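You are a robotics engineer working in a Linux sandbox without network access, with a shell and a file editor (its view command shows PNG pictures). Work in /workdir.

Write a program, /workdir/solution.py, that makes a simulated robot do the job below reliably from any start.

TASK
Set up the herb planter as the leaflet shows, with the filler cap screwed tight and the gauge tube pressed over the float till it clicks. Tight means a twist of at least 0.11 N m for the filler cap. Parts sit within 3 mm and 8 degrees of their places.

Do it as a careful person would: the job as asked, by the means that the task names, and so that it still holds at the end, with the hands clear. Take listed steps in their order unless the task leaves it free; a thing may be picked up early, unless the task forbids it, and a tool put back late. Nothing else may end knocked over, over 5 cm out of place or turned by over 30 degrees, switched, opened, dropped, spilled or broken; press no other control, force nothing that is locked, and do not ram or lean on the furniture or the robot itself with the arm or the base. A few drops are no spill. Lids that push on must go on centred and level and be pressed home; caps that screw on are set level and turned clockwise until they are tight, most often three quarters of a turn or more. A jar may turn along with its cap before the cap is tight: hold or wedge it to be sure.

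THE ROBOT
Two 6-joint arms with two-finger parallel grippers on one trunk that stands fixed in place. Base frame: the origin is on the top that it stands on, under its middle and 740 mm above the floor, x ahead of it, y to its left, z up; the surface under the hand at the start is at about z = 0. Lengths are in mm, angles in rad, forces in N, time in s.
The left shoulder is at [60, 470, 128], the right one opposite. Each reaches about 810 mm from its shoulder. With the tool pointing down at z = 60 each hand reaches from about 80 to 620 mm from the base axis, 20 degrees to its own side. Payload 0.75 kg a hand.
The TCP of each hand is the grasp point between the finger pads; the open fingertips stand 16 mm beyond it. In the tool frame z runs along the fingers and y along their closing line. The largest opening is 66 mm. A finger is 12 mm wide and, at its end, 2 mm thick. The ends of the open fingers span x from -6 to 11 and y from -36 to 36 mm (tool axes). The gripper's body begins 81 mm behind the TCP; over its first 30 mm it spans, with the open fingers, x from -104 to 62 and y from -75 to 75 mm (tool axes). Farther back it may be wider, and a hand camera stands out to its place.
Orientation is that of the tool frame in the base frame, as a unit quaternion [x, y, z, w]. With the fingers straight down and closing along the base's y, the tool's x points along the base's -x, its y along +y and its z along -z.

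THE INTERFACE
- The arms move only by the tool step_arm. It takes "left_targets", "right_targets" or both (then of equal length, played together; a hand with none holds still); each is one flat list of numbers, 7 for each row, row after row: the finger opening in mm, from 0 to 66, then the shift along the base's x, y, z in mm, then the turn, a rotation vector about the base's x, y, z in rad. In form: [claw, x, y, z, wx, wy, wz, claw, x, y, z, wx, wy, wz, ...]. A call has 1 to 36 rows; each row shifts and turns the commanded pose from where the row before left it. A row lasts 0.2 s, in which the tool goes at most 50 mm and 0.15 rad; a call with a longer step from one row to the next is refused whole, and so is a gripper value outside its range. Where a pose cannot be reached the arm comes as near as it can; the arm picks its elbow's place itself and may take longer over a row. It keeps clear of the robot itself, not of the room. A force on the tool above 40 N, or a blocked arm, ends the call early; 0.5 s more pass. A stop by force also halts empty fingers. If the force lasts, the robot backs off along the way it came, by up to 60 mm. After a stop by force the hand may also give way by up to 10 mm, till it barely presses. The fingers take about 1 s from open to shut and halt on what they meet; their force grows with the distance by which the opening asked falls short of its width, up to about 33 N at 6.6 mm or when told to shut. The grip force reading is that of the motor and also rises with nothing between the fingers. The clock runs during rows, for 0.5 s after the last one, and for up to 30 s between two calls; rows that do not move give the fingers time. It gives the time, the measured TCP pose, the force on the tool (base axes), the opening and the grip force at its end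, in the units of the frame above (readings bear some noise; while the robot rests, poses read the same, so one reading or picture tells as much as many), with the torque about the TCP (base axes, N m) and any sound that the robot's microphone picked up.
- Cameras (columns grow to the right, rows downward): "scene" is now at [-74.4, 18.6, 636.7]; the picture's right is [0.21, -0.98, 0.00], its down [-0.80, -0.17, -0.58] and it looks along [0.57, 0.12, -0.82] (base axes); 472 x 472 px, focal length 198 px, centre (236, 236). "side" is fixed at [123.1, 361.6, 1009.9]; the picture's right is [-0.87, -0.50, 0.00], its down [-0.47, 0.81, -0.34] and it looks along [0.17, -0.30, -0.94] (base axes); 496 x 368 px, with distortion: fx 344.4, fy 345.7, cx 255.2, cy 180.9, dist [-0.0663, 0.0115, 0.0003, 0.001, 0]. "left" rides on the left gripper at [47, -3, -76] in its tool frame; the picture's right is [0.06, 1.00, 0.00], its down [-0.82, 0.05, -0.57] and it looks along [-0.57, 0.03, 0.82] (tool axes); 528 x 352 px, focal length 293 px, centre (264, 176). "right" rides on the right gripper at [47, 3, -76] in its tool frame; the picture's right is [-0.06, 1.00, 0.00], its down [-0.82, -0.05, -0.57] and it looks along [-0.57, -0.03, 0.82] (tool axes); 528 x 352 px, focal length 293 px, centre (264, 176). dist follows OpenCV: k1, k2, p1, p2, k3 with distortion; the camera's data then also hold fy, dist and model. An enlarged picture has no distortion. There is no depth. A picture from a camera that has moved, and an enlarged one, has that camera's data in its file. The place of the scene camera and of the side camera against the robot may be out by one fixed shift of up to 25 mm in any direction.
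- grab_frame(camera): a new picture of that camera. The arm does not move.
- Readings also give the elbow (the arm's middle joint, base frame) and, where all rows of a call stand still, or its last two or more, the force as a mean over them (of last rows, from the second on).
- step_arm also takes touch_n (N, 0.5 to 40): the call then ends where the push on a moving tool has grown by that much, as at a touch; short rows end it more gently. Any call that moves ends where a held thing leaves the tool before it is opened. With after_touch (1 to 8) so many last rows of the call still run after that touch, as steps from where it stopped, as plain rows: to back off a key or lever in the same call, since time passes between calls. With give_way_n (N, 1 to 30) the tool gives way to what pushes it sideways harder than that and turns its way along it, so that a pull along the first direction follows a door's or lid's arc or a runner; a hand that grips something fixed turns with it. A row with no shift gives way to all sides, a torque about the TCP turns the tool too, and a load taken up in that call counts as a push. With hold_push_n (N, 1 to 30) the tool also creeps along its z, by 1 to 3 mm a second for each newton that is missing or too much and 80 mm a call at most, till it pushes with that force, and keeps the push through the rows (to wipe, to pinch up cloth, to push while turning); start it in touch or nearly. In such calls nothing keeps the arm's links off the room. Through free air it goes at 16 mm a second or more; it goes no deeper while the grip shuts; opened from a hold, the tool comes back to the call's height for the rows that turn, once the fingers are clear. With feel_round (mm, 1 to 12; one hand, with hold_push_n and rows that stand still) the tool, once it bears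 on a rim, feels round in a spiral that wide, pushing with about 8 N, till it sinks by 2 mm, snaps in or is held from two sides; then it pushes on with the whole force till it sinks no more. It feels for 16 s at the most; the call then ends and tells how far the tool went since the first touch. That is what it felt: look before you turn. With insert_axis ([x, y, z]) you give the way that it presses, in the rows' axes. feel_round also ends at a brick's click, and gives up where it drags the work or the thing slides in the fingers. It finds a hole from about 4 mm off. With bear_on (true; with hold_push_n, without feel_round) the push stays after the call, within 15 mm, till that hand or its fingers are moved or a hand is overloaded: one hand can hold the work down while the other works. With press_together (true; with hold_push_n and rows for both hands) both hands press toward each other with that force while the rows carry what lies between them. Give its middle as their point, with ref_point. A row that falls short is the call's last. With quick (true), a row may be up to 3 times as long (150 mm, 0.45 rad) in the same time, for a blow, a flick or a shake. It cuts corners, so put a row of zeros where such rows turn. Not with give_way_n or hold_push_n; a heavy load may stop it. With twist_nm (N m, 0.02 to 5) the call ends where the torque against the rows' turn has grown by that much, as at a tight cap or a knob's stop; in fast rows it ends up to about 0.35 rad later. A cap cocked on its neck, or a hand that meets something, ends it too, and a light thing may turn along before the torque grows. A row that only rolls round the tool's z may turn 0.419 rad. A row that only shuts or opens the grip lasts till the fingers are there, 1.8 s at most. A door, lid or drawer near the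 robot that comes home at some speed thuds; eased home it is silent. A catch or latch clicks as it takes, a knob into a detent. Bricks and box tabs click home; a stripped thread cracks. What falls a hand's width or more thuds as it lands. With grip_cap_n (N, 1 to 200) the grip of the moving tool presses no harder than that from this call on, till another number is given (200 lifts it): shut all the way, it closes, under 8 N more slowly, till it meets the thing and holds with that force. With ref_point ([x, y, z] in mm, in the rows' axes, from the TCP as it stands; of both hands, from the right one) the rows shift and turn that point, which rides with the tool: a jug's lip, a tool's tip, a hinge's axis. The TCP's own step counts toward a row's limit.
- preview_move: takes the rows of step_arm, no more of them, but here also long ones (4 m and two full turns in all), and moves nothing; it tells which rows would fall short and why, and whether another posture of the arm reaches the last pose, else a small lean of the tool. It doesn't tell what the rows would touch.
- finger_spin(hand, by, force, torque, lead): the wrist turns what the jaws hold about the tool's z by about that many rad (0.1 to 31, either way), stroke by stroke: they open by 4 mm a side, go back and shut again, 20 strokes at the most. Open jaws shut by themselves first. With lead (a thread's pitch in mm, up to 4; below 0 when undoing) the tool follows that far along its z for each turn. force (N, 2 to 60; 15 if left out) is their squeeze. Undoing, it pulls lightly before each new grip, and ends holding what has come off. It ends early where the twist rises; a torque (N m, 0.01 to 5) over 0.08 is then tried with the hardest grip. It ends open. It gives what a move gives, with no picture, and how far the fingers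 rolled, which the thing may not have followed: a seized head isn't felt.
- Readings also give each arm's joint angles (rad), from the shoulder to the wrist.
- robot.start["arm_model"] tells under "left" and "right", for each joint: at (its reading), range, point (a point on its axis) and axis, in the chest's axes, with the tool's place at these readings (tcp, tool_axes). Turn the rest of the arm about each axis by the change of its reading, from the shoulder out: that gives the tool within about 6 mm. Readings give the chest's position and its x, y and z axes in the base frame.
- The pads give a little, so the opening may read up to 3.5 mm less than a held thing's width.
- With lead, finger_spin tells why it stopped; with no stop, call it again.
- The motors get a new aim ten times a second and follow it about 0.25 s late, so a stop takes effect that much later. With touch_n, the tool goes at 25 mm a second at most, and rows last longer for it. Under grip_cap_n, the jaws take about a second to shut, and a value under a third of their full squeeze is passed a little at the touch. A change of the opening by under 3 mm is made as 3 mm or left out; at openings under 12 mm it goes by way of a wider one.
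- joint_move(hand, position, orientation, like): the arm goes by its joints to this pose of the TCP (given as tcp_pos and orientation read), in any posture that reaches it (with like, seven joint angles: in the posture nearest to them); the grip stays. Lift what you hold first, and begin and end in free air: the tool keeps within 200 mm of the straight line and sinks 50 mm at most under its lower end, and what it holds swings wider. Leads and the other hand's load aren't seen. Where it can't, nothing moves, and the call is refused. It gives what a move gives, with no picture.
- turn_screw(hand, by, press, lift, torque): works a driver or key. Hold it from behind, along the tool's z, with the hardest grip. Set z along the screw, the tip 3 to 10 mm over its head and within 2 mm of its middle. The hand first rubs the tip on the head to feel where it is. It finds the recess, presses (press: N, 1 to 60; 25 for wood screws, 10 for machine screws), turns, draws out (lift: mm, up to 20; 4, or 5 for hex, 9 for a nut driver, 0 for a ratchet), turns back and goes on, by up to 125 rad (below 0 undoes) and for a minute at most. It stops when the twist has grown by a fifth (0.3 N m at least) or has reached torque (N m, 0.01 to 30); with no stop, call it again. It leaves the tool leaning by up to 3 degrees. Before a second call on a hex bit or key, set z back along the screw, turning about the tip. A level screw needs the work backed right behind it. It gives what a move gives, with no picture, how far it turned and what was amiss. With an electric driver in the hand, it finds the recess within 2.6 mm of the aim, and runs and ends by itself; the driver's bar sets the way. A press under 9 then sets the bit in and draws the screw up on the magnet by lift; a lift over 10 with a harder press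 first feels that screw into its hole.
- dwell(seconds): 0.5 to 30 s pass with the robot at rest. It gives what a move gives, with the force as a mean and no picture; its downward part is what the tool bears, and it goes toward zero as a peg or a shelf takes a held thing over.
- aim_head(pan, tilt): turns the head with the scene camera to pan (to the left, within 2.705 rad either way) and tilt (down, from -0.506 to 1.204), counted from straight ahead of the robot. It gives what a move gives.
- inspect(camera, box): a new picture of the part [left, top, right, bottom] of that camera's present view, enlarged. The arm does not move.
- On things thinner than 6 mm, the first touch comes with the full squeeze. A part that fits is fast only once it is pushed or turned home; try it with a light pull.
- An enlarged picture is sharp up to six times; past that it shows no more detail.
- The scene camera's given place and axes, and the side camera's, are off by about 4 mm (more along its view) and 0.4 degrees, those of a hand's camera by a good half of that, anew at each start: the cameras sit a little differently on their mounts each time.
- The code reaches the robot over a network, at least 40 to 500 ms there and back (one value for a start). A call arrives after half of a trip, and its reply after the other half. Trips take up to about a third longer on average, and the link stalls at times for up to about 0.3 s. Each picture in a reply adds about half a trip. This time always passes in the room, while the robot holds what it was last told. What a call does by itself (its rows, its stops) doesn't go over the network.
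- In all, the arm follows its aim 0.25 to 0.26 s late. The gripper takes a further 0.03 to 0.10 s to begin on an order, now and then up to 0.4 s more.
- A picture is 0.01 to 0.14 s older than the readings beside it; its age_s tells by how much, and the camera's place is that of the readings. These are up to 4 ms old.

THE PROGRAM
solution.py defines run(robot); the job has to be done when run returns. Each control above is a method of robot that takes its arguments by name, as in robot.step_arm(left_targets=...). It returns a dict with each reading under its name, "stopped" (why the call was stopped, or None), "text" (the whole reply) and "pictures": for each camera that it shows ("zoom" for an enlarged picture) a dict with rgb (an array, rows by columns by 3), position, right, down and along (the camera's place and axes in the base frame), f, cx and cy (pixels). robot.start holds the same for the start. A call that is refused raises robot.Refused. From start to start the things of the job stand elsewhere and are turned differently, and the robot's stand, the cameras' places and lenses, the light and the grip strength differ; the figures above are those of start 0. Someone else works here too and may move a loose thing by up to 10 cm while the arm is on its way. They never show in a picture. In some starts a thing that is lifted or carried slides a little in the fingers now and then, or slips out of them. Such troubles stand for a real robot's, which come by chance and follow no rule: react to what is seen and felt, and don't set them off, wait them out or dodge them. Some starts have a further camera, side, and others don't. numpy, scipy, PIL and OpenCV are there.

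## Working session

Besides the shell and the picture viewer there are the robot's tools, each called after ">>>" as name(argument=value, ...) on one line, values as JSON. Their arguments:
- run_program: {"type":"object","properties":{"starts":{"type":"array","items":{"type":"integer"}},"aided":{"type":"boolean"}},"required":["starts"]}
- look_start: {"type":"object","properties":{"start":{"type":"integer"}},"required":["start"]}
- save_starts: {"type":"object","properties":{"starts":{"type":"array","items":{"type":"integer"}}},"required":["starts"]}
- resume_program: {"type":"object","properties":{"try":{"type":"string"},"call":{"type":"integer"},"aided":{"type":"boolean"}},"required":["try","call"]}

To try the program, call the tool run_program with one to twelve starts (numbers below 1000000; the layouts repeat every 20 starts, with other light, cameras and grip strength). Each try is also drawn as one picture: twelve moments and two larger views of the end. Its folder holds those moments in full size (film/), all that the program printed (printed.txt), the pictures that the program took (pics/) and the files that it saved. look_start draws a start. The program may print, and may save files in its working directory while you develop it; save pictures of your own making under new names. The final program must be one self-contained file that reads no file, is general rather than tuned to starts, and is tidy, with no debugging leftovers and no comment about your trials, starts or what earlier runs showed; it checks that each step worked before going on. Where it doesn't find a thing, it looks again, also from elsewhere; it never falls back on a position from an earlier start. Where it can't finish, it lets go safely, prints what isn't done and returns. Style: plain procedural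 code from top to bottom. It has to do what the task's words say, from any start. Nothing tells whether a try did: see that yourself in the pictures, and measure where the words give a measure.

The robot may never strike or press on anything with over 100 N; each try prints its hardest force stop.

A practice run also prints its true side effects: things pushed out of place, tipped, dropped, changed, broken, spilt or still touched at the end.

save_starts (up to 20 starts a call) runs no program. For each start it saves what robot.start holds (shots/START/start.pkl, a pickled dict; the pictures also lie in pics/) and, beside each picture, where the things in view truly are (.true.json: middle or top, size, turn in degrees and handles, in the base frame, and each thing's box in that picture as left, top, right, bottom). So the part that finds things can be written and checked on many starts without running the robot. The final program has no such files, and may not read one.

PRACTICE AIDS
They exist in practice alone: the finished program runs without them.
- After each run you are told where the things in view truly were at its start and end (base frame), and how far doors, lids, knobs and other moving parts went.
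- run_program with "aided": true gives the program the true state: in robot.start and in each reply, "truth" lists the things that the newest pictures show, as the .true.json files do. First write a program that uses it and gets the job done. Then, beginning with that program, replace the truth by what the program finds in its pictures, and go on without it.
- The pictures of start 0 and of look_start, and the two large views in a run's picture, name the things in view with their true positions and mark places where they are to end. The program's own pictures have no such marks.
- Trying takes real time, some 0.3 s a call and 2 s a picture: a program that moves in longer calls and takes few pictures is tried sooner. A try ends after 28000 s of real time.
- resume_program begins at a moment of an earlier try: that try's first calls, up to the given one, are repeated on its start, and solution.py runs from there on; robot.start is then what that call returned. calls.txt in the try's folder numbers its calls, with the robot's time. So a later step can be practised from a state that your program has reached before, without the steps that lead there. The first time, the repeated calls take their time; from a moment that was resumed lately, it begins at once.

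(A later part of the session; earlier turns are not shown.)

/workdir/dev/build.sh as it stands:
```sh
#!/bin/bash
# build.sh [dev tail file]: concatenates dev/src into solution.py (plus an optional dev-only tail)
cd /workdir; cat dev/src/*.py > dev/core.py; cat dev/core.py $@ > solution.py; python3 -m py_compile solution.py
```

>>> run_program(starts=[221,222,223,224,225,226,227,228,229,230,231,232])

```text
start 221: the program ran to its end; ended at 1066 s after 693 calls; force stops 0; side effects: none; picture: runs/030_start221/film.png
truly, at the start (base frame, mm): herb planter middle [370.0, 114.0, 35.0], turned -96.0 degrees; orange basil pot middle [368.0, 365.0, 35.0], turned -84.0 degrees; orange basil marker middle [273.0, 450.0, 45.0], turned -84.0 degrees; small cloche middle [458.0, -166.0, 37.0], turned -94.0 degrees; blue parsley pot middle [284.0, 356.0, 35.0], turned -84.0 degrees; blue parsley marker middle [442.0, 469.0, 45.0], turned -84.0 degrees; small cloche middle [373.0, -161.0, 37.0], turned -94.0 degrees; yellow chives pot middle [453.0, 375.0, 35.0], turned -84.0 degrees; yellow chives marker middle [358.0, 460.0, 45.0], turned -84.0 degrees; small cloche middle [289.0, -155.0, 37.0], turned -94.0 degrees; red-tipped float middle [367.0, -255.0, 35.0], turned -94.0 degrees; gauge tube middle [452.0, -261.0, 38.0], turned -94.0 degrees; filler cap middle [282.0, -250.0, 13.0], turned -94.0 degrees; grey parts tray middle [371.0, -201.0, 8.0], turned -94.0 degrees; grey parts tray middle [364.0, 405.0, 10.0], turned -84.0 degrees
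truly, at the end (base frame, mm): herb planter middle [366.0, 121.0, 35.0], turned -98.0 degrees; orange basil pot middle [365.0, 227.0, 52.0], turned -77.0 degrees; orange basil marker middle [417.0, 220.0, 96.0], turned -98.0 degrees; small cloche middle [346.0, 90.0, 88.0], turned -37.0 degrees; blue parsley pot middle [355.0, 157.0, 52.0], turned -91.0 degrees; blue parsley marker middle [408.0, 151.0, 96.0], turned -97.0 degrees; small cloche middle [365.0, 226.0, 88.0], turned -28.0 degrees; yellow chives pot middle [346.0, 89.0, 52.0], turned -104.0 degrees; yellow chives marker middle [399.0, 81.0, 96.0], turned -98.0 degrees; small cloche middle [355.0, 157.0, 88.0], turned -34.0 degrees; red-tipped float middle [381.0, 8.0, 74.0], turned -128.0 degrees; gauge tube middle [380.0, 8.0, 89.0], turned -127.0 degrees; filler cap middle [326.0, 15.0, 65.0], turned -87.0 degrees; grey parts tray middle [369.0, -201.0, 8.0], turned -94.0 degrees; grey parts tray middle [363.0, 405.0, 10.0], turned -84.0 degrees

start 222: the program ran to its end; ended at 1261 s after 834 calls; force stops 0; side effects: none; picture: runs/030_start222/film.png
truly, at the start (base frame, mm): herb planter middle [363.0, 149.0, 35.0], turned 163.0 degrees; orange basil pot middle [364.0, 344.0, 35.0], turned -93.0 degrees; orange basil marker middle [284.0, 444.0, 45.0], turned -93.0 degrees; small cloche middle [467.0, -176.0, 37.0], turned -91.0 degrees; blue parsley pot middle [279.0, 349.0, 35.0], turned -93.0 degrees; blue parsley marker middle [454.0, 435.0, 45.0], turned -93.0 degrees; small cloche middle [382.0, -174.0, 37.0], turned -91.0 degrees; yellow chives pot middle [449.0, 340.0, 35.0], turned -93.0 degrees; yellow chives marker middle [369.0, 439.0, 45.0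], turned -93.0 degrees; small cloche middle [297.0, -172.0, 37.0], turned -91.0 degrees; red-tipped float middle [380.0, -269.0, 35.0], turned -91.0 degrees; gauge tube middle [465.0, -271.0, 38.0], turned -91.0 degrees; filler cap middle [295.0, -267.0, 13.0], turned -91.0 degrees; grey parts tray middle [381.0, -214.0, 8.0], turned -91.0 degrees; planter leaflet middle [630.0, 100.0, 133.0], turned -90.0 degrees; grey parts tray middle [366.0, 384.0, 10.0], turned -93.0 degrees
truly, at the end (base frame, mm): herb planter middle [365.0, 155.0, 35.0], turned 160.0 degrees; orange basil pot middle [469.0, 136.0, 52.0], turned -106.0 degrees; orange basil marker middle [452.0, 85.0, 96.0], turned -20.0 degrees; small cloche middle [469.0, 136.0, 88.0], turned -15.0 degrees; blue parsley pot middle [403.0, 157.0, 52.0], turned -120.0 degrees; blue parsley marker middle [386.0, 108.0, 96.0], turned 160.0 degrees; small cloche middle [338.0, 182.0, 88.0], turned -38.0 degrees; yellow chives pot middle [337.0, 182.0, 52.0], turned -114.0 degrees; yellow chives marker middle [320.0, 132.0, 96.0], turned -20.0 degrees; small cloche middle [404.0, 157.0, 88.0], turned -31.0 degrees; red-tipped float middle [252.0, 165.0, 74.0], turned -24.0 degrees; gauge tube middle [252.0, 165.0, 89.0], turned -37.0 degrees; filler cap middle [270.0, 217.0, 65.0], turned 8.0 degrees; grey parts tray middle [381.0, -214.0, 8.0], turned -91.0 degrees; grey parts tray middle [365.0, 385.0, 10.0], turned -93.0 degrees
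tube: it is not in the fingers

start 223: the program ran to its end; ended at 1203 s after 703 calls; force stops 0; side effects: none; picture: runs/030_start223/film.png
truly, at the start (base frame, mm): herb planter middle [387.0, 110.0, 35.0], turned -98.0 degrees; orange basil pot middle [368.0, 348.0, 35.0], turned -92.0 degrees; orange basil marker middle [286.0, 446.0, 45.0], turned -92.0 degrees; small cloche middle [445.0, -150.0, 37.0], turned -90.0 degrees; blue parsley pot middle [283.0, 351.0, 35.0], turned -92.0 degrees; blue parsley marker middle [456.0, 440.0, 45.0], turned -92.0 degrees; small cloche middle [360.0, -150.0, 37.0], turned -90.0 degrees; yellow chives pot middle [453.0, 345.0, 35.0], turned -92.0 degrees; yellow chives marker middle [371.0, 443.0, 45.0], turned -92.0 degrees; small cloche middle [275.0, -150.0, 37.0], turned -90.0 degrees; red-tipped float middle [360.0, -245.0, 35.0], turned -90.0 degrees; gauge tube middle [445.0, -245.0, 38.0], turned -90.0 degrees; filler cap middle [275.0, -245.0, 13.0], turned -90.0 degrees; grey parts tray middle [360.0, -190.0, 8.0], turned -90.0 degrees; planter leaflet middle [621.0, 138.0, 133.0], turned -88.0 degrees; grey parts tray middle [369.0, 388.0, 10.0], turned -92.0 degrees
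truly, at the end (base frame, mm): herb planter middle [384.0, 110.0, 35.0], turned -99.0 degrees; orange basil pot middle [385.0, 216.0, 52.0], turned -79.0 degrees; orange basil marker middle [438.0, 207.0, 96.0], turned -99.0 degrees; small cloche middle [385.0, 216.0, 88.0], turned -8.0 degrees; blue parsley pot middle [374.0, 147.0, 52.0], turned -80.0 degrees; blue parsley marker middle [426.0, 138.0, 96.0], turned 81.0 degrees; small cloche middle [362.0, 78.0, 88.0], turned -43.0 degrees; yellow chives pot middle [362.0, 78.0, 52.0], turned -100.0 degrees; yellow chives marker middle [415.0, 69.0, 96.0], turned -98.0 degrees; small cloche middle [374.0, 148.0, 88.0], turned -48.0 degrees; red-tipped float middle [395.0, -4.0, 74.0], turned -28.0 degrees; gauge tube middle [395.0, -4.0, 89.0], turned -25.0 degrees; filler cap middle [341.0, 5.0, 65.0], turned -56.0 degrees; grey parts tray middle [360.0, -191.0, 8.0], turned -90.0 degrees; grey parts tray middle [366.0, 388.0, 10.0], turned -91.0 degrees
blue pot: it is not where it was

start 224: the program ran to its end; ended at 1000 s after 724 calls; force stops 0; side effects: none; picture: runs/030_start224/film.png
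truly, at the start (base frame, mm): herb planter middle [296.0, 159.0, 35.0], turned -162.0 degrees; orange basil pot middle [358.0, 359.0, 35.0], turned -88.0 degrees; orange basil marker middle [271.0, 451.0, 45.0], turned -88.0 degrees; small cloche middle [445.0, -150.0, 37.0], turned -90.0 degrees; blue parsley pot middle [273.0, 356.0, 35.0], turned -88.0 degrees; blue parsley marker middle [440.0, 457.0, 45.0], turned -88.0 degrees; small cloche middle [360.0, -150.0, 37.0], turned -90.0 degrees; yellow chives pot middle [443.0, 362.0, 35.0], turned -88.0 degrees; yellow chives marker middle [356.0, 454.0, 45.0], turned -88.0 degrees; small cloche middle [275.0, -150.0, 37.0], turned -90.0 degrees; red-tipped float middle [360.0, -245.0, 35.0], turned -90.0 degrees; gauge tube middle [445.0, -245.0, 38.0], turned -90.0 degrees; filler cap middle [275.0, -245.0, 13.0], turned -90.0 degrees; grey parts tray middle [360.0, -190.0, 8.0], turned -90.0 degrees; planter leaflet middle [616.0, 164.0, 133.0], turned -88.0 degrees; grey parts tray middle [357.0, 399.0, 10.0], turned -88.0 degrees
truly, at the end (base frame, mm): herb planter middle [296.0, 159.0, 35.0], turned -162.0 degrees; orange basil pot middle [392.0, 207.0, 52.0], turned -83.0 degrees; orange basil marker middle [407.0, 157.0, 96.0], turned 19.0 degrees; small cloche middle [258.0, 164.0, 88.0], turned -37.0 degrees; blue parsley pot middle [324.0, 186.0, 52.0], turned -81.0 degrees; blue parsley marker middle [341.0, 136.0, 96.0], turned 18.0 degrees; small cloche middle [324.0, 187.0, 88.0], turned -41.0 degrees; yellow chives pot middle [258.0, 164.0, 52.0], turned -71.0 degrees; yellow chives marker middle [274.0, 113.0, 96.0], turned 18.0 degrees; small cloche middle [391.0, 208.0, 88.0], turned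 -41.0 degrees; red-tipped float middle [201.0, 97.0, 74.0], turned 2.0 degrees; gauge tube middle [201.0, 97.0, 89.0], turned -1.0 degrees; filler cap middle [184.0, 150.0, 65.0], turned -13.0 degrees; grey parts tray middle [359.0, -192.0, 8.0], turned -90.0 degrees; grey parts tray middle [356.0, 399.0, 10.0], turned -88.0 degrees

start 225: the program ran to its end; ended at 1434 s after 749 calls; force stops 0; side effects: none; picture: runs/030_start225/film.png
truly, at the start (base frame, mm): herb planter middle [291.0, 127.0, 35.0], turned -7.0 degrees; orange basil pot middle [365.0, 345.0, 35.0], turned -93.0 degrees; orange basil marker middle [286.0, 445.0, 45.0], turned -93.0 degrees; small cloche middle [445.0, -150.0, 37.0], turned -90.0 degrees; blue parsley pot middle [281.0, 350.0, 35.0], turned -93.0 degrees; blue parsley marker middle [455.0, 435.0, 45.0], turned -93.0 degrees; small cloche middle [360.0, -150.0, 37.0], turned -90.0 degrees; yellow chives pot middle [450.0, 340.0, 35.0], turned -93.0 degrees; yellow chives marker middle [371.0, 440.0, 45.0], turned -93.0 degrees; small cloche middle [275.0, -150.0, 37.0], turned -90.0 degrees; red-tipped float middle [360.0, -245.0, 35.0], turned -90.0 degrees; gauge tube middle [445.0, -245.0, 38.0], turned -90.0 degrees; filler cap middle [275.0, -245.0, 13.0], turned -90.0 degrees; grey parts tray middle [360.0, -190.0, 8.0], turned -90.0 degrees; planter leaflet middle [630.0, 104.0, 133.0], turned -90.0 degrees; grey parts tray middle [368.0, 385.0, 10.0], turned -93.0 degrees
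truly, at the end (base frame, mm): herb planter middle [293.0, 131.0, 35.0], turned -6.0 degrees; orange basil pot middle [187.0, 127.0, 52.0], turned -111.0 degrees; orange basil marker middle [193.0, 179.0, 96.0], turned -6.0 degrees; small cloche middle [187.0, 127.0, 88.0], turned -52.0 degrees; blue parsley pot middle [257.0, 119.0, 52.0], turned -95.0 degrees; blue parsley marker middle [263.0, 171.0, 96.0], turned -6.0 degrees; small cloche middle [326.0, 111.0, 88.0], turned -38.0 degrees; yellow chives pot middle [326.0, 112.0, 52.0], turned -94.0 degrees; yellow chives marker middle [332.0, 164.0, 96.0], turned -6.0 degrees; small cloche middle [257.0, 120.0, 88.0], turned -61.0 degrees; red-tipped float middle [406.0, 148.0, 74.0], turned -13.0 degrees; gauge tube middle [406.0, 149.0, 89.0], turned -28.0 degrees; filler cap middle [400.0, 94.0, 65.0], turned 13.0 degrees; grey parts tray middle [360.0, -190.0, 8.0], turned -90.0 degrees; grey parts tray middle [366.0, 385.0, 10.0], turned -93.0 degrees

start 226: the program ran to its end; ended at 1319 s after 802 calls; force stops 0; side effects: none; picture: runs/030_start226/film.png
truly, at the start (base frame, mm): herb planter middle [348.0, 116.0, 35.0], turned -86.0 degrees; orange basil pot middle [363.0, 376.0, 35.0], turned -95.0 degrees; orange basil marker middle [287.0, 478.0, 45.0], turned -95.0 degrees; small cloche middle [465.0, -197.0, 37.0], turned -95.0 degrees; blue parsley pot middle [278.0, 384.0, 35.0], turned -95.0 degrees; blue parsley marker middle [456.0, 462.0, 45.0], turned -95.0 degrees; small cloche middle [380.0, -188.0, 37.0], turned -95.0 degrees; yellow chives pot middle [447.0, 368.0, 35.0], turned -95.0 degrees; yellow chives marker middle [372.0, 470.0, 45.0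], turned -95.0 degrees; small cloche middle [295.0, -180.0, 37.0], turned -95.0 degrees; red-tipped float middle [371.0, -283.0, 35.0], turned -95.0 degrees; gauge tube middle [456.0, -291.0, 38.0], turned -95.0 degrees; filler cap middle [286.0, -275.0, 13.0], turned -95.0 degrees; grey parts tray middle [376.0, -228.0, 8.0], turned -95.0 degrees; grey parts tray middle [366.0, 415.0, 10.0], turned -95.0 degrees
truly, at the end (base frame, mm): herb planter middle [341.0, 112.0, 35.0], turned -88.0 degrees; orange basil pot middle [321.0, 217.0, 52.0], turned -97.0 degrees; orange basil marker middle [375.0, 218.0, 96.0], turned 91.0 degrees; small cloche middle [323.0, 148.0, 88.0], turned -24.0 degrees; blue parsley pot middle [324.0, 147.0, 52.0], turned -91.0 degrees; blue parsley marker middle [377.0, 148.0, 96.0], turned 92.0 degrees; small cloche middle [321.0, 217.0, 88.0], turned -33.0 degrees; yellow chives pot middle [326.0, 77.0, 52.0], turned -165.0 degrees; yellow chives marker middle [379.0, 78.0, 96.0], turned 91.0 degrees; small cloche middle [326.0, 77.0, 88.0], turned -53.0 degrees; red-tipped float middle [372.0, 3.0, 74.0], turned -11.0 degrees; gauge tube middle [373.0, 3.0, 89.0], turned -67.0 degrees; filler cap middle [318.0, 2.0, 65.0], turned -93.0 degrees; grey parts tray middle [375.0, -229.0, 8.0], turned -96.0 degrees; grey parts tray middle [366.0, 415.0, 10.0], turned -95.0 degrees
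float: it is not in the fingers

start 227: the program ran to its end; ended at 1149 s after 874 calls; force stops 0; side effects: none; picture: runs/030_start227/film.png
truly, at the start (base frame, mm): herb planter middle [293.0, 181.0, 35.0], turned -2.0 degrees; orange basil pot middle [360.0, 358.0, 35.0], turned -89.0 degrees; orange basil marker middle [273.0, 451.0, 45.0], turned -89.0 degrees; small cloche middle [445.0, -150.0, 37.0], turned -90.0 degrees; blue parsley pot middle [275.0, 356.0, 35.0], turned -89.0 degrees; blue parsley marker middle [443.0, 455.0, 45.0], turned -89.0 degrees; small cloche middle [360.0, -150.0, 37.0], turned -90.0 degrees; yellow chives pot middle [445.0, 360.0, 35.0], turned -89.0 degrees; yellow chives marker middle [358.0, 453.0, 45.0], turned -89.0 degrees; small cloche middle [275.0, -150.0, 37.0], turned -90.0 degrees; red-tipped float middle [360.0, -245.0, 35.0], turned -90.0 degrees; gauge tube middle [445.0, -245.0, 38.0], turned -90.0 degrees; filler cap middle [275.0, -245.0, 13.0], turned -90.0 degrees; grey parts tray middle [360.0, -190.0, 8.0], turned -90.0 degrees; planter leaflet middle [610.0, 122.0, 133.0], turned -89.0 degrees; grey parts tray middle [359.0, 398.0, 10.0], turned -89.0 degrees
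truly, at the end (base frame, mm): herb planter middle [295.0, 180.0, 35.0], turned -2.0 degrees; orange basil pot middle [189.0, 167.0, 52.0], turned -110.0 degrees; orange basil marker middle [191.0, 220.0, 96.0], turned -2.0 degrees; small cloche middle [259.0, 164.0, 88.0], turned -51.0 degrees; blue parsley pot middle [260.0, 164.0, 52.0], turned -81.0 degrees; blue parsley marker middle [261.0, 218.0, 96.0], turned -1.0 degrees; small cloche middle [329.0, 162.0, 88.0], turned -33.0 degrees; yellow chives pot middle [329.0, 162.0, 52.0], turned -91.0 degrees; yellow chives marker middle [331.0, 216.0, 96.0], turned -2.0 degrees; small cloche middle [190.0, 166.0, 88.0], turned -62.0 degrees; red-tipped float middle [405.0, 205.0, 74.0], turned 11.0 degrees; gauge tube middle [406.0, 205.0, 89.0], turned -4.0 degrees; filler cap middle [404.0, 150.0, 65.0], turned 13.0 degrees; grey parts tray middle [360.0, -190.0, 8.0], turned -90.0 degrees; grey parts tray middle [359.0, 398.0, 10.0], turned -89.0 degrees

start 228: the program ran to its end; ended at 1298 s after 695 calls; force stops 0; side effects: none; picture: runs/030_start228/film.png
truly, at the start (base frame, mm): herb planter middle [312.0, 92.0, 35.0], turned -83.0 degrees; orange basil pot middle [322.0, 329.0, 35.0], turned -87.0 degrees; orange basil marker middle [233.0, 420.0, 45.0], turned -87.0 degrees; small cloche middle [412.0, -182.0, 37.0], turned -89.0 degrees; blue parsley pot middle [237.0, 325.0, 35.0], turned -87.0 degrees; blue parsley marker middle [402.0, 428.0, 45.0], turned -87.0 degrees; small cloche middle [327.0, -183.0, 37.0], turned -89.0 degrees; yellow chives pot middle [407.0, 333.0, 35.0], turned -87.0 degrees; yellow chives marker middle [318.0, 424.0, 45.0],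 turned -87.0 degrees; small cloche middle [242.0, -184.0, 37.0], turned -89.0 degrees; red-tipped float middle [328.0, -278.0, 35.0], turned -89.0 degrees; gauge tube middle [413.0, -277.0, 38.0], turned -89.0 degrees; filler cap middle [244.0, -279.0, 13.0], turned -89.0 degrees; grey parts tray middle [328.0, -223.0, 8.0], turned -89.0 degrees; grey parts tray middle [320.0, 369.0, 10.0], turned -87.0 degrees
truly, at the end (base frame, mm): herb planter middle [305.0, 91.0, 35.0], turned -85.0 degrees; orange basil pot middle [279.0, 194.0, 52.0], turned -89.0 degrees; orange basil marker middle [332.0, 200.0, 96.0], turned -85.0 degrees; small cloche middle [279.0, 194.0, 88.0], turned 4.0 degrees; blue parsley pot middle [286.0, 125.0, 52.0], turned -87.0 degrees; blue parsley marker middle [339.0, 130.0, 96.0], turned -85.0 degrees; small cloche middle [291.0, 56.0, 88.0], turned -17.0 degrees; yellow chives pot middle [291.0, 56.0, 52.0], turned -85.0 degrees; yellow chives marker middle [344.0, 60.0, 96.0], turned -84.0 degrees; small cloche middle [286.0, 125.0, 88.0], turned -54.0 degrees; red-tipped float middle [343.0, -16.0, 74.0], turned -36.0 degrees; gauge tube middle [343.0, -16.0, 89.0], turned -84.0 degrees; filler cap middle [288.0, -20.0, 65.0], turned -39.0 degrees; grey parts tray middle [328.0, -223.0, 8.0], turned -89.0 degrees; grey parts tray middle [318.0, 369.0, 10.0], turned -87.0 degrees
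cloche 1: it is not where it was

start 229: the program ran to its end; ended at 917 s after 690 calls; force stops 0; side effects: none; picture: runs/030_start229/film.png
truly, at the start (base frame, mm): herb planter middle [381.0, 84.0, 35.0], turned -92.0 degrees; orange basil pot middle [364.0, 367.0, 35.0], turned -92.0 degrees; orange basil marker middle [282.0, 464.0, 45.0], turned -92.0 degrees; small cloche middle [449.0, -160.0, 37.0], turned -92.0 degrees; blue parsley pot middle [279.0, 369.0, 35.0], turned -92.0 degrees; blue parsley marker middle [452.0, 459.0, 45.0], turned -92.0 degrees; small cloche middle [364.0, -158.0, 37.0], turned -92.0 degrees; yellow chives pot middle [449.0, 364.0, 35.0], turned -92.0 degrees; yellow chives marker middle [367.0, 461.0, 45.0], turned -92.0 degrees; small cloche middle [279.0, -155.0, 37.0], turned -92.0 degrees; red-tipped float middle [362.0, -253.0, 35.0], turned -92.0 degrees; gauge tube middle [447.0, -255.0, 38.0], turned -92.0 degrees; filler cap middle [277.0, -250.0, 13.0], turned -92.0 degrees; grey parts tray middle [363.0, -198.0, 8.0], turned -92.0 degrees; grey parts tray middle [365.0, 406.0, 10.0], turned -92.0 degrees
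truly, at the end (base frame, mm): herb planter middle [370.0, 84.0, 35.0], turned -96.0 degrees; orange basil pot middle [367.0, 190.0, 52.0], turned -96.0 degrees; orange basil marker middle [419.0, 185.0, 96.0], turned -96.0 degrees; small cloche middle [350.0, 50.0, 88.0], turned -48.0 degrees; blue parsley pot middle [358.0, 121.0, 52.0], turned -98.0 degrees; blue parsley marker middle [411.0, 115.0, 96.0], turned -96.0 degrees; small cloche middle [358.0, 121.0, 88.0], turned -32.0 degrees; yellow chives pot middle [350.0, 51.0, 52.0], turned -97.0 degrees; yellow chives marker middle [403.0, 45.0, 96.0], turned -96.0 degrees; small cloche middle [367.0, 190.0, 88.0], turned -37.0 degrees; red-tipped float middle [387.0, -28.0, 74.0], turned -63.0 degrees; gauge tube middle [387.0, -28.0, 89.0], turned -73.0 degrees; filler cap middle [332.0, -22.0, 65.0], turned -35.0 degrees; grey parts tray middle [365.0, 406.0, 10.0], turned -91.0 degrees; grey parts tray middle [363.0, -198.0, 8.0], turned -92.0 degrees

start 230: the program ran to its end; ended at 1341 s after 804 calls; force stops 0; side effects: none; picture: runs/030_start230/film.png
truly, at the start (base frame, mm): herb planter middle [368.0, 110.0, 35.0], turned -104.0 degrees; orange basil pot middle [359.0, 383.0, 35.0], turned -89.0 degrees; orange basil marker middle [272.0, 476.0, 45.0], turned -89.0 degrees; small cloche middle [445.0, -174.0, 37.0], turned -89.0 degrees; blue parsley pot middle [274.0, 381.0, 35.0], turned -89.0 degrees; blue parsley marker middle [442.0, 479.0, 45.0], turned -89.0 degrees; small cloche middle [360.0, -175.0, 37.0], turned -89.0 degrees; yellow chives pot middle [444.0, 384.0, 35.0], turned -89.0 degrees; yellow chives marker middle [357.0, 478.0, 45.0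], turned -89.0 degrees; small cloche middle [275.0, -176.0, 37.0], turned -89.0 degrees; red-tipped float middle [361.0, -270.0, 35.0], turned -89.0 degrees; gauge tube middle [446.0, -269.0, 38.0], turned -89.0 degrees; filler cap middle [276.0, -271.0, 13.0], turned -89.0 degrees; planter leaflet middle [626.0, 96.0, 133.0], turned -93.0 degrees; grey parts tray middle [360.0, -215.0, 8.0], turned -89.0 degrees; grey parts tray middle [358.0, 423.0, 10.0], turned -89.0 degrees
truly, at the end (base frame, mm): herb planter middle [359.0, 105.0, 35.0], turned -106.0 degrees; orange basil pot middle [372.0, 209.0, 52.0], turned -92.0 degrees; orange basil marker middle [423.0, 196.0, 96.0], turned 74.0 degrees; small cloche middle [372.0, 210.0, 88.0], turned -23.0 degrees; blue parsley pot middle [353.0, 143.0, 52.0], turned 120.0 degrees; blue parsley marker middle [404.0, 128.0, 96.0], turned 74.0 degrees; small cloche middle [334.0, 77.0, 88.0], turned -124.0 degrees; yellow chives pot middle [333.0, 76.0, 52.0], turned -101.0 degrees; yellow chives marker middle [384.0, 61.0, 96.0], turned -105.0 degrees; small cloche middle [353.0, 144.0, 88.0], turned -41.0 degrees; red-tipped float middle [356.0, -9.0, 74.0], turned -19.0 degrees; gauge tube middle [356.0, -9.0, 89.0], turned -62.0 degrees; filler cap middle [303.0, 7.0, 65.0], turned -32.0 degrees; grey parts tray middle [357.0, 423.0, 10.0], turned -89.0 degrees; grey parts tray middle [360.0, -215.0, 8.0], turned -89.0 degrees
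blue pot: stopped in row 6 (left hand): the held thing left the tool; the commanded pose is now the measured one
yellow marker: it is not where it was

start 231: the program ran to its end; ended at 895 s after 711 calls; force stops 0; side effects: none; picture: runs/030_start231/film.png
truly, at the start (base frame, mm): herb planter middle [326.0, 110.0, 35.0], turned -76.0 degrees; orange basil pot middle [321.0, 352.0, 35.0], turned -89.0 degrees; orange basil marker middle [234.0, 445.0, 45.0], turned -89.0 degrees; small cloche middle [395.0, -150.0, 37.0], turned -90.0 degrees; blue parsley pot middle [236.0, 350.0, 35.0], turned -89.0 degrees; blue parsley marker middle [404.0, 449.0, 45.0], turned -89.0 degrees; small cloche middle [310.0, -150.0, 37.0], turned -90.0 degrees; yellow chives pot middle [406.0, 354.0, 35.0], turned -89.0 degrees; yellow chives marker middle [319.0, 447.0, 45.0], turned -89.0 degrees; small cloche middle [225.0, -150.0, 37.0], turned -90.0 degrees; red-tipped float middle [310.0, -245.0, 35.0], turned -90.0 degrees; gauge tube middle [395.0, -245.0, 38.0], turned -90.0 degrees; filler cap middle [225.0, -245.0, 13.0], turned -90.0 degrees; grey parts tray middle [310.0, -190.0, 8.0], turned -90.0 degrees; grey parts tray middle [320.0, 392.0, 10.0], turned -89.0 degrees
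truly, at the end (base frame, mm): herb planter middle [323.0, 106.0, 35.0], turned -77.0 degrees; orange basil pot middle [283.0, 205.0, 52.0], turned -79.0 degrees; orange basil marker middle [336.0, 217.0, 96.0], turned -77.0 degrees; small cloche middle [299.0, 135.0, 88.0], turned -27.0 degrees; blue parsley pot middle [299.0, 136.0, 52.0], turned -87.0 degrees; blue parsley marker middle [352.0, 148.0, 96.0], turned -77.0 degrees; small cloche middle [314.0, 69.0, 88.0], turned -135.0 degrees; yellow chives pot middle [314.0, 69.0, 52.0], turned -85.0 degrees; yellow chives marker middle [366.0, 80.0, 96.0], turned -77.0 degrees; small cloche middle [283.0, 205.0, 88.0], turned -68.0 degrees; red-tipped float middle [375.0, 6.0, 74.0], turned -13.0 degrees; gauge tube middle [375.0, 5.0, 89.0], turned -75.0 degrees; filler cap middle [322.0, -7.0, 65.0], turned -30.0 degrees; grey parts tray middle [319.0, 392.0, 10.0], turned -89.0 degrees; grey parts tray middle [310.0, -190.0, 8.0], turned -90.0 degrees

start 232: the program ran to its end; ended at 1055 s after 701 calls; force stops 0; side effects: none; picture: runs/030_start232/film.png
truly, at the start (base frame, mm): herb planter middle [334.0, 60.0, 35.0], turned -79.0 degrees; orange basil pot middle [314.0, 312.0, 35.0], turned -84.0 degrees; orange basil marker middle [220.0, 398.0, 45.0], turned -84.0 degrees; small cloche middle [420.0, -227.0, 37.0], turned -92.0 degrees; blue parsley pot middle [229.0, 304.0, 35.0], turned -84.0 degrees; blue parsley marker middle [390.0, 415.0, 45.0], turned -84.0 degrees; small cloche middle [335.0, -225.0, 37.0], turned -92.0 degrees; yellow chives pot middle [399.0, 320.0, 35.0], turned -84.0 degrees; yellow chives marker middle [305.0, 407.0, 45.0],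 turned -84.0 degrees; small cloche middle [250.0, -222.0, 37.0], turned -92.0 degrees; red-tipped float middle [332.0, -320.0, 35.0], turned -92.0 degrees; gauge tube middle [417.0, -322.0, 38.0], turned -92.0 degrees; filler cap middle [247.0, -317.0, 13.0], turned -92.0 degrees; grey parts tray middle [310.0, 352.0, 10.0], turned -84.0 degrees; grey parts tray middle [334.0, -265.0, 8.0], turned -92.0 degrees
truly, at the end (base frame, mm): herb planter middle [328.0, 60.0, 35.0], turned -81.0 degrees; orange basil pot middle [296.0, 162.0, 52.0], turned -79.0 degrees; orange basil marker middle [349.0, 170.0, 96.0], turned -82.0 degrees; small cloche middle [307.0, 92.0, 88.0], turned -32.0 degrees; blue parsley pot middle [307.0, 92.0, 52.0], turned -82.0 degrees; blue parsley marker middle [359.0, 100.0, 96.0], turned -81.0 degrees; small cloche middle [296.0, 162.0, 88.0], turned -36.0 degrees; yellow chives pot middle [318.0, 22.0, 52.0], turned -86.0 degrees; yellow chives marker middle [370.0, 31.0, 96.0], turned -81.0 degrees; small cloche middle [317.0, 23.0, 88.0], turned -112.0 degrees; red-tipped float middle [374.0, -44.0, 74.0], turned -56.0 degrees; gauge tube middle [374.0, -44.0, 89.0], turned -55.0 degrees; filler cap middle [319.0, -52.0, 65.0], turned -33.0 degrees; grey parts tray middle [334.0, -265.0, 8.0], turned -92.0 degrees; grey parts tray middle [309.0, 352.0, 10.0], turned -84.0 degrees
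```

```bash
cd /workdir; cat > dev/srch.py <<'EOF'
import sys, glob, cv2, numpy as np
ims=[]
for d in sys.argv[1:]:
    calls=[l.split() for l in open(d+'/calls.txt')]
    g=[int(c[0]) for c in calls if len(c)>3 and c[3]=='grab_frame' and int(c[0])>45 and calls[int(c[0])-2][3]=='step_arm' and int(c[0])<len(calls) and float(calls[int(c[0])][1])-float(c[1])>4]
    print(d,g)
    for n in g[:3]:
        f=sorted(glob.glob(d+'/pics/*.png')); k=[i for i,x in enumerate(f) if int(x.split('/')[-1].split('_')[0])==n+1]
        for x in f[k[0]-1:k[0]+1]:
            im=cv2.resize(cv2.imread(x),(440,340)); cv2.putText(im,d[-3:]+' '+x.split('/')[-1],(5,20),0,0.6,(0,0,255),2); ims.append(im)
while len(ims)%4: ims.append(ims[0]*0)
cv2.imwrite('/tmp/m.png',np.vstack([np.hstack(ims[i:i+4]) for i in range(0,len(ims),4)]))
EOF
rm -f /tmp/m.png; python3 dev/srch.py runs/030_start{222,226,230,225}
```

```text
runs/030_start222 []
runs/030_start226 []
runs/030_start230 [216, 441]Traceback (most recent call last):
  File "/workdir/dev/srch.py", line 9, in <module>
    for x in f[k[0]-1:k[0]+1]:
               ~^^^
IndexError: list index out of range
```

View /tmp/m.png

```text
The path /tmp/m.png does not exist. Please provide a valid path.
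```

```bash
cd /workdir && for s in 222 226 230 225; do echo $s; ls runs/030_start$s/pics | wc -l; ls runs/030_start$s/pics | tail -2; awk '{if ($2-p>18) printf "%s:%s(%.0fs) ", $1,$4,$2-p; p=$2}' runs/030_start$s/calls.txt; echo; done; ls runs/030_start230/pics | grep -v zoom | grep png | tr '\n' ' '
```

```text
222
872
888_zoom.json
888_zoom.png
10:step_arm(34s) 
226
846
852_zoom.json
852_zoom.png
10:step_arm(35s) 635:step_arm(19s) 
230
846
856_zoom.json
856_zoom.png
10:step_arm(34s) 217:inspect(20s) 442:inspect(21s) 
225
774
805_zoom.json
805_zoom.png
10:step_arm(35s) 290:step_arm(20s) 
000_left.png 000_right.png 000_scene.png 000_side.png 015_left.png 017_left.png 020_left.png 022_left.png 025_left.png 027_left.png 030_left.png 033_right.png 035_right.png 038_right.png 040_right.png 043_right.png 045_right.png 048_right.png 070_right.png 072_right.png 077_right.png 089_right.png 097_right.png 101_right.png 114_right.png 248_left.png 270_left.png 272_left.png 275_left.png 484_left.png 
```

```bash
cd /workdir && cat > dev/seq.py <<'EOF'
import sys, glob, cv2, numpy as np
ims=[]
for a in sys.argv[1:]:
    d,lo,hi,st=a.split(':'); f=[x for x in sorted(glob.glob('runs/0%s_start%s/pics/*.png'%tuple(d.split('_'))),key=lambda x:int(x.split('/')[-1].split('_')[0])) if int(lo)<=int(x.split('/')[-1].split('_')[0])<=int(hi)][::int(st)]
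    for x in f:
        im=cv2.resize(cv2.imread(x),(240,180),interpolation=cv2.INTER_AREA); cv2.putText(im,d[-3:]+' '+x.split('/')[-1][:-4],(5,15),0,0.5,(0,0,255),2); ims.append(im)
while len(ims)%8: ims.append(ims[0]*0)
cv2.imwrite('/tmp/m.png',np.vstack([np.hstack(ims[i:i+8]) for i in range(0,len(ims),8)])); print(len(ims))
EOF
python3 dev/seq.py 30_230:247:248:1 30_230:483:484:1 30_222:760:865:3 30_226:630:770:3
```

```text
56
```

View /tmp/m.png

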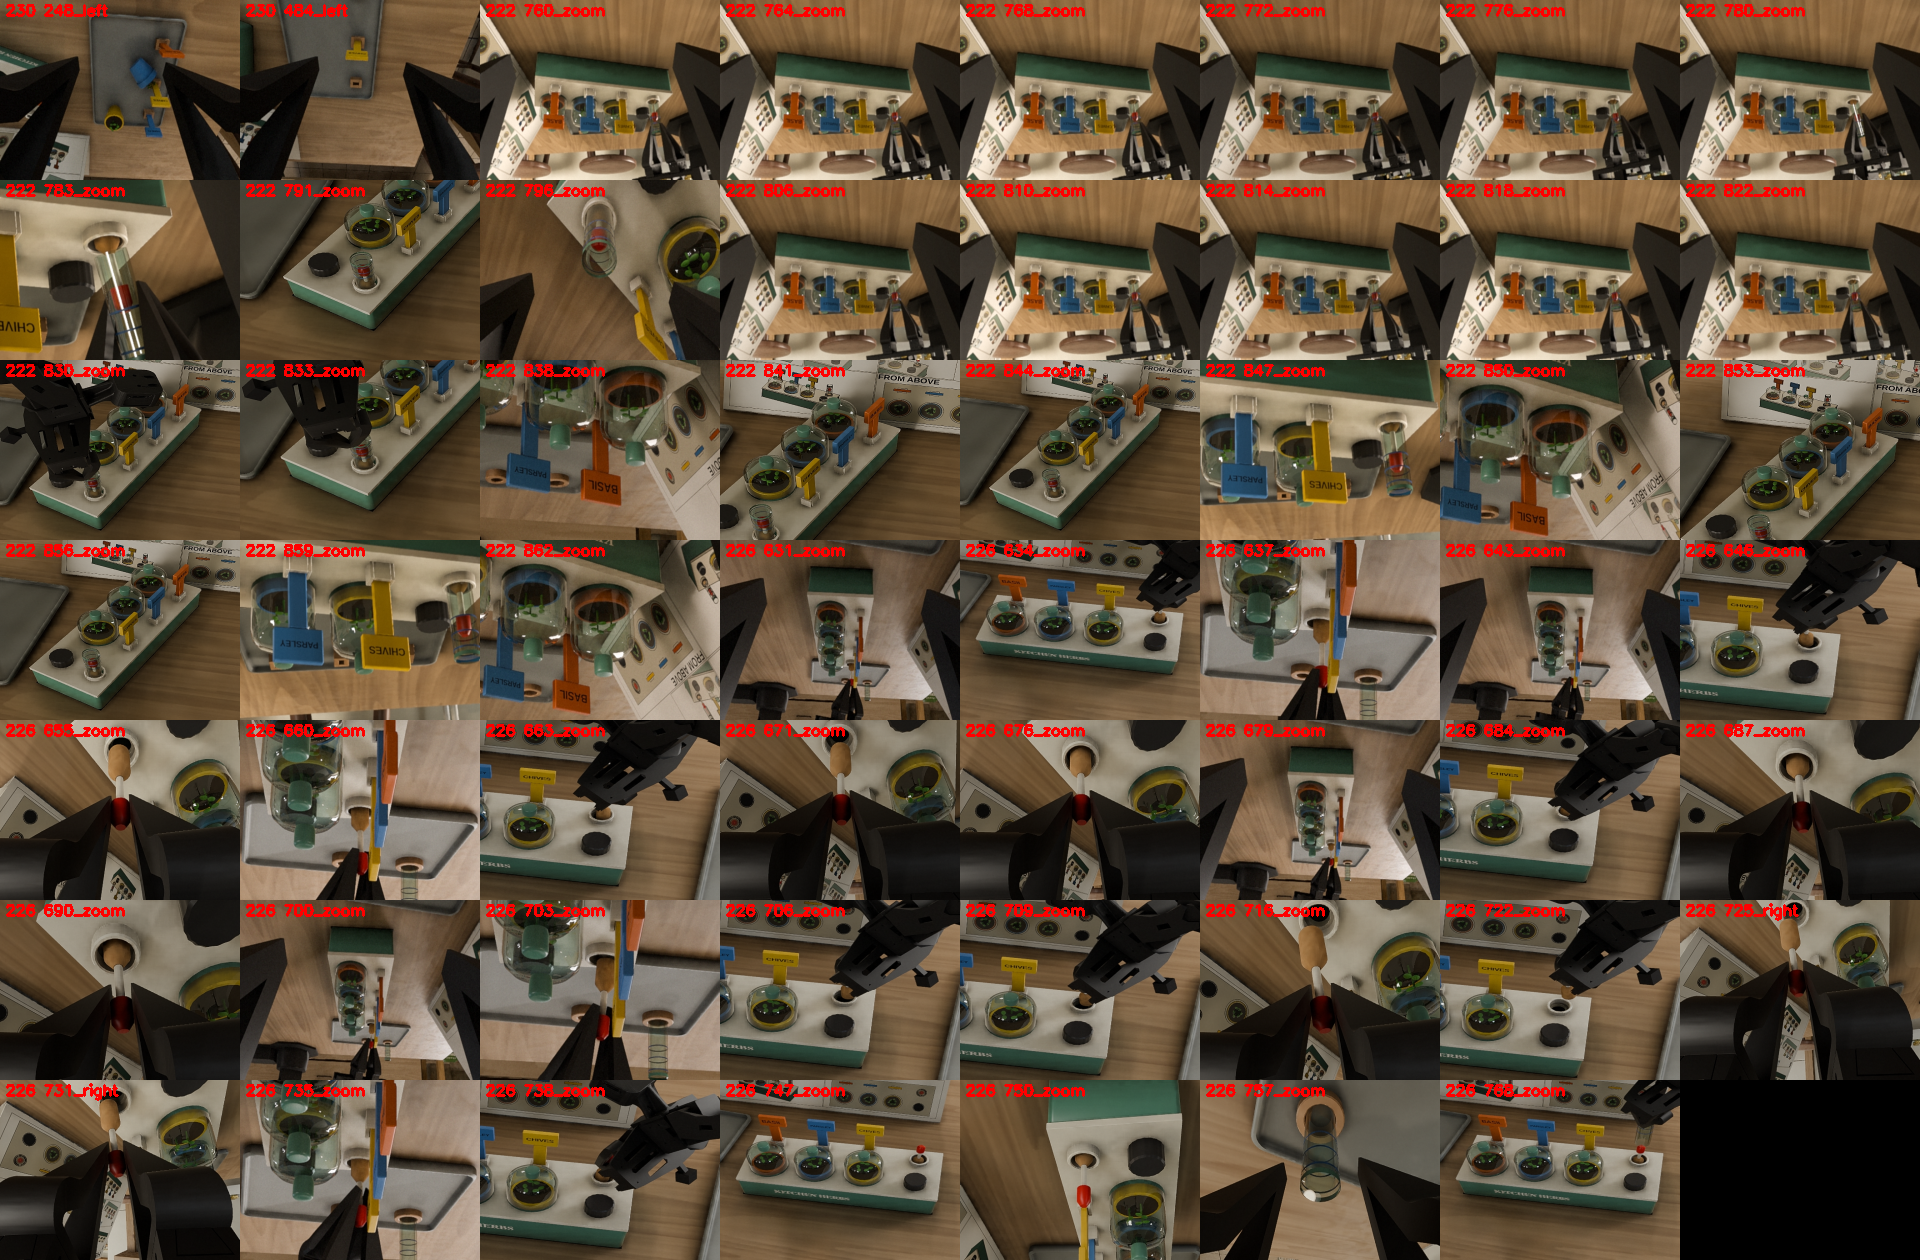

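```bash
cd /workdir && dev/build.sh dev/log.py
```

```text
(no output)
```

>>> run_program(starts=[222,226,227], aided=true)

```text
start 222: the program ran to its end; ended at 1340 s after 871 calls; force stops 0; side effects: none; picture: runs/031_start222/film.png
truly, at the start (base frame, mm): herb planter middle [363.0, 149.0, 35.0], turned 163.0 degrees; orange basil pot middle [364.0, 344.0, 35.0], turned -93.0 degrees; orange basil marker middle [284.0, 444.0, 45.0], turned -93.0 degrees; small cloche middle [467.0, -176.0, 37.0], turned -91.0 degrees; blue parsley pot middle [279.0, 349.0, 35.0], turned -93.0 degrees; blue parsley marker middle [454.0, 435.0, 45.0], turned -93.0 degrees; small cloche middle [382.0, -174.0, 37.0], turned -91.0 degrees; yellow chives pot middle [449.0, 340.0, 35.0], turned -93.0 degrees; yellow chives marker middle [369.0, 439.0, 45.0], turned -93.0 degrees; small cloche middle [297.0, -172.0, 37.0], turned -91.0 degrees; red-tipped float middle [380.0, -269.0, 35.0], turned -91.0 degrees; gauge tube middle [465.0, -271.0, 38.0], turned -91.0 degrees; filler cap middle [295.0, -267.0, 13.0], turned -91.0 degrees; grey parts tray middle [381.0, -214.0, 8.0], turned -91.0 degrees; planter leaflet middle [630.0, 100.0, 133.0], turned -90.0 degrees; grey parts tray middle [366.0, 384.0, 10.0], turned -93.0 degrees
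truly, at the end (base frame, mm): herb planter middle [364.0, 156.0, 35.0], turned 160.0 degrees; orange basil pot middle [468.0, 136.0, 52.0], turned -99.0 degrees; orange basil marker middle [450.0, 86.0, 96.0], turned -20.0 degrees; small cloche middle [468.0, 137.0, 88.0], turned -9.0 degrees; blue parsley pot middle [402.0, 160.0, 52.0], turned -116.0 degrees; blue parsley marker middle [384.0, 109.0, 96.0], turned 160.0 degrees; small cloche middle [337.0, 182.0, 88.0], turned -34.0 degrees; yellow chives pot middle [337.0, 182.0, 52.0], turned -121.0 degrees; yellow chives marker middle [318.0, 133.0, 96.0], turned -20.0 degrees; small cloche middle [402.0, 160.0, 88.0], turned -42.0 degrees; red-tipped float middle [250.0, 167.0, 74.0], turned -18.0 degrees; gauge tube middle [251.0, 167.0, 89.0], turned -34.0 degrees; filler cap middle [270.0, 218.0, 65.0], turned 11.0 degrees; grey parts tray middle [381.0, -214.0, 8.0], turned -91.0 degrees; grey parts tray middle [365.0, 384.0, 10.0], turned -93.0 degrees

start 226: the program ran to its end; ended at 1223 s after 750 calls; force stops 0; side effects: none; picture: runs/031_start226/film.png
truly, at the start (base frame, mm): herb planter middle [348.0, 116.0, 35.0], turned -86.0 degrees; orange basil pot middle [363.0, 376.0, 35.0], turned -95.0 degrees; orange basil marker middle [287.0, 478.0, 45.0], turned -95.0 degrees; small cloche middle [465.0, -197.0, 37.0], turned -95.0 degrees; blue parsley pot middle [278.0, 384.0, 35.0], turned -95.0 degrees; blue parsley marker middle [456.0, 462.0, 45.0], turned -95.0 degrees; small cloche middle [380.0, -188.0, 37.0], turned -95.0 degrees; yellow chives pot middle [447.0, 368.0, 35.0], turned -95.0 degrees; yellow chives marker middle [372.0, 470.0,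 45.0], turned -95.0 degrees; small cloche middle [295.0, -180.0, 37.0], turned -95.0 degrees; red-tipped float middle [371.0, -283.0, 35.0], turned -95.0 degrees; gauge tube middle [456.0, -291.0, 38.0], turned -95.0 degrees; filler cap middle [286.0, -275.0, 13.0], turned -95.0 degrees; grey parts tray middle [376.0, -228.0, 8.0], turned -95.0 degrees; grey parts tray middle [366.0, 415.0, 10.0], turned -95.0 degrees
truly, at the end (base frame, mm): herb planter middle [342.0, 114.0, 35.0], turned -88.0 degrees; orange basil pot middle [322.0, 217.0, 52.0], turned -79.0 degrees; orange basil marker middle [375.0, 220.0, 96.0], turned 92.0 degrees; small cloche middle [325.0, 149.0, 88.0], turned -21.0 degrees; blue parsley pot middle [325.0, 148.0, 52.0], turned -92.0 degrees; blue parsley marker middle [378.0, 150.0, 96.0], turned 92.0 degrees; small cloche middle [322.0, 217.0, 88.0], turned -33.0 degrees; yellow chives pot middle [328.0, 79.0, 52.0], turned -97.0 degrees; yellow chives marker middle [380.0, 80.0, 96.0], turned 92.0 degrees; small cloche middle [328.0, 80.0, 88.0], turned -54.0 degrees; red-tipped float middle [375.0, 6.0, 74.0], turned -75.0 degrees; gauge tube middle [375.0, 5.0, 89.0], turned -74.0 degrees; filler cap middle [320.0, 3.0, 65.0], turned -75.0 degrees; grey parts tray middle [376.0, -228.0, 8.0], turned -95.0 degrees; grey parts tray middle [366.0, 416.0, 10.0], turned -95.0 degrees

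start 227: the program ran to its end; ended at 1149 s after 861 calls; force stops 0; side effects: none; picture: runs/031_start227/film.png
truly, at the start (base frame, mm): herb planter middle [293.0, 181.0, 35.0], turned -2.0 degrees; orange basil pot middle [360.0, 358.0, 35.0], turned -89.0 degrees; orange basil marker middle [273.0, 451.0, 45.0], turned -89.0 degrees; small cloche middle [445.0, -150.0, 37.0], turned -90.0 degrees; blue parsley pot middle [275.0, 356.0, 35.0], turned -89.0 degrees; blue parsley marker middle [443.0, 455.0, 45.0], turned -89.0 degrees; small cloche middle [360.0, -150.0, 37.0], turned -90.0 degrees; yellow chives pot middle [445.0, 360.0, 35.0], turned -89.0 degrees; yellow chives marker middle [358.0, 453.0, 45.0], turned -89.0 degrees; small cloche middle [275.0, -150.0, 37.0], turned -90.0 degrees; red-tipped float middle [360.0, -245.0, 35.0], turned -90.0 degrees; gauge tube middle [445.0, -245.0, 38.0], turned -90.0 degrees; filler cap middle [275.0, -245.0, 13.0], turned -90.0 degrees; grey parts tray middle [360.0, -190.0, 8.0], turned -90.0 degrees; planter leaflet middle [610.0, 122.0, 133.0], turned -89.0 degrees; grey parts tray middle [359.0, 398.0, 10.0], turned -89.0 degrees
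truly, at the end (base frame, mm): herb planter middle [293.0, 179.0, 35.0], turned -2.0 degrees; orange basil pot middle [187.0, 167.0, 52.0], turned -99.0 degrees; orange basil marker middle [189.0, 220.0, 96.0], turned -2.0 degrees; small cloche middle [327.0, 162.0, 88.0], turned -28.0 degrees; blue parsley pot middle [258.0, 165.0, 52.0], turned -104.0 degrees; blue parsley marker middle [259.0, 218.0, 96.0], turned -2.0 degrees; small cloche middle [257.0, 165.0, 88.0], turned -48.0 degrees; yellow chives pot middle [327.0, 161.0, 52.0], turned -97.0 degrees; yellow chives marker middle [329.0, 215.0, 96.0], turned -2.0 degrees; small cloche middle [188.0, 168.0, 88.0], turned -76.0 degrees; red-tipped float middle [404.0, 204.0, 74.0], turned -3.0 degrees; gauge tube middle [404.0, 204.0, 89.0], turned 9.0 degrees; filler cap middle [401.0, 149.0, 65.0], turned 12.0 degrees; grey parts tray middle [360.0, -190.0, 8.0], turned -90.0 degrees; grey parts tray middle [358.0, 398.0, 10.0], turned -88.0 degrees
```

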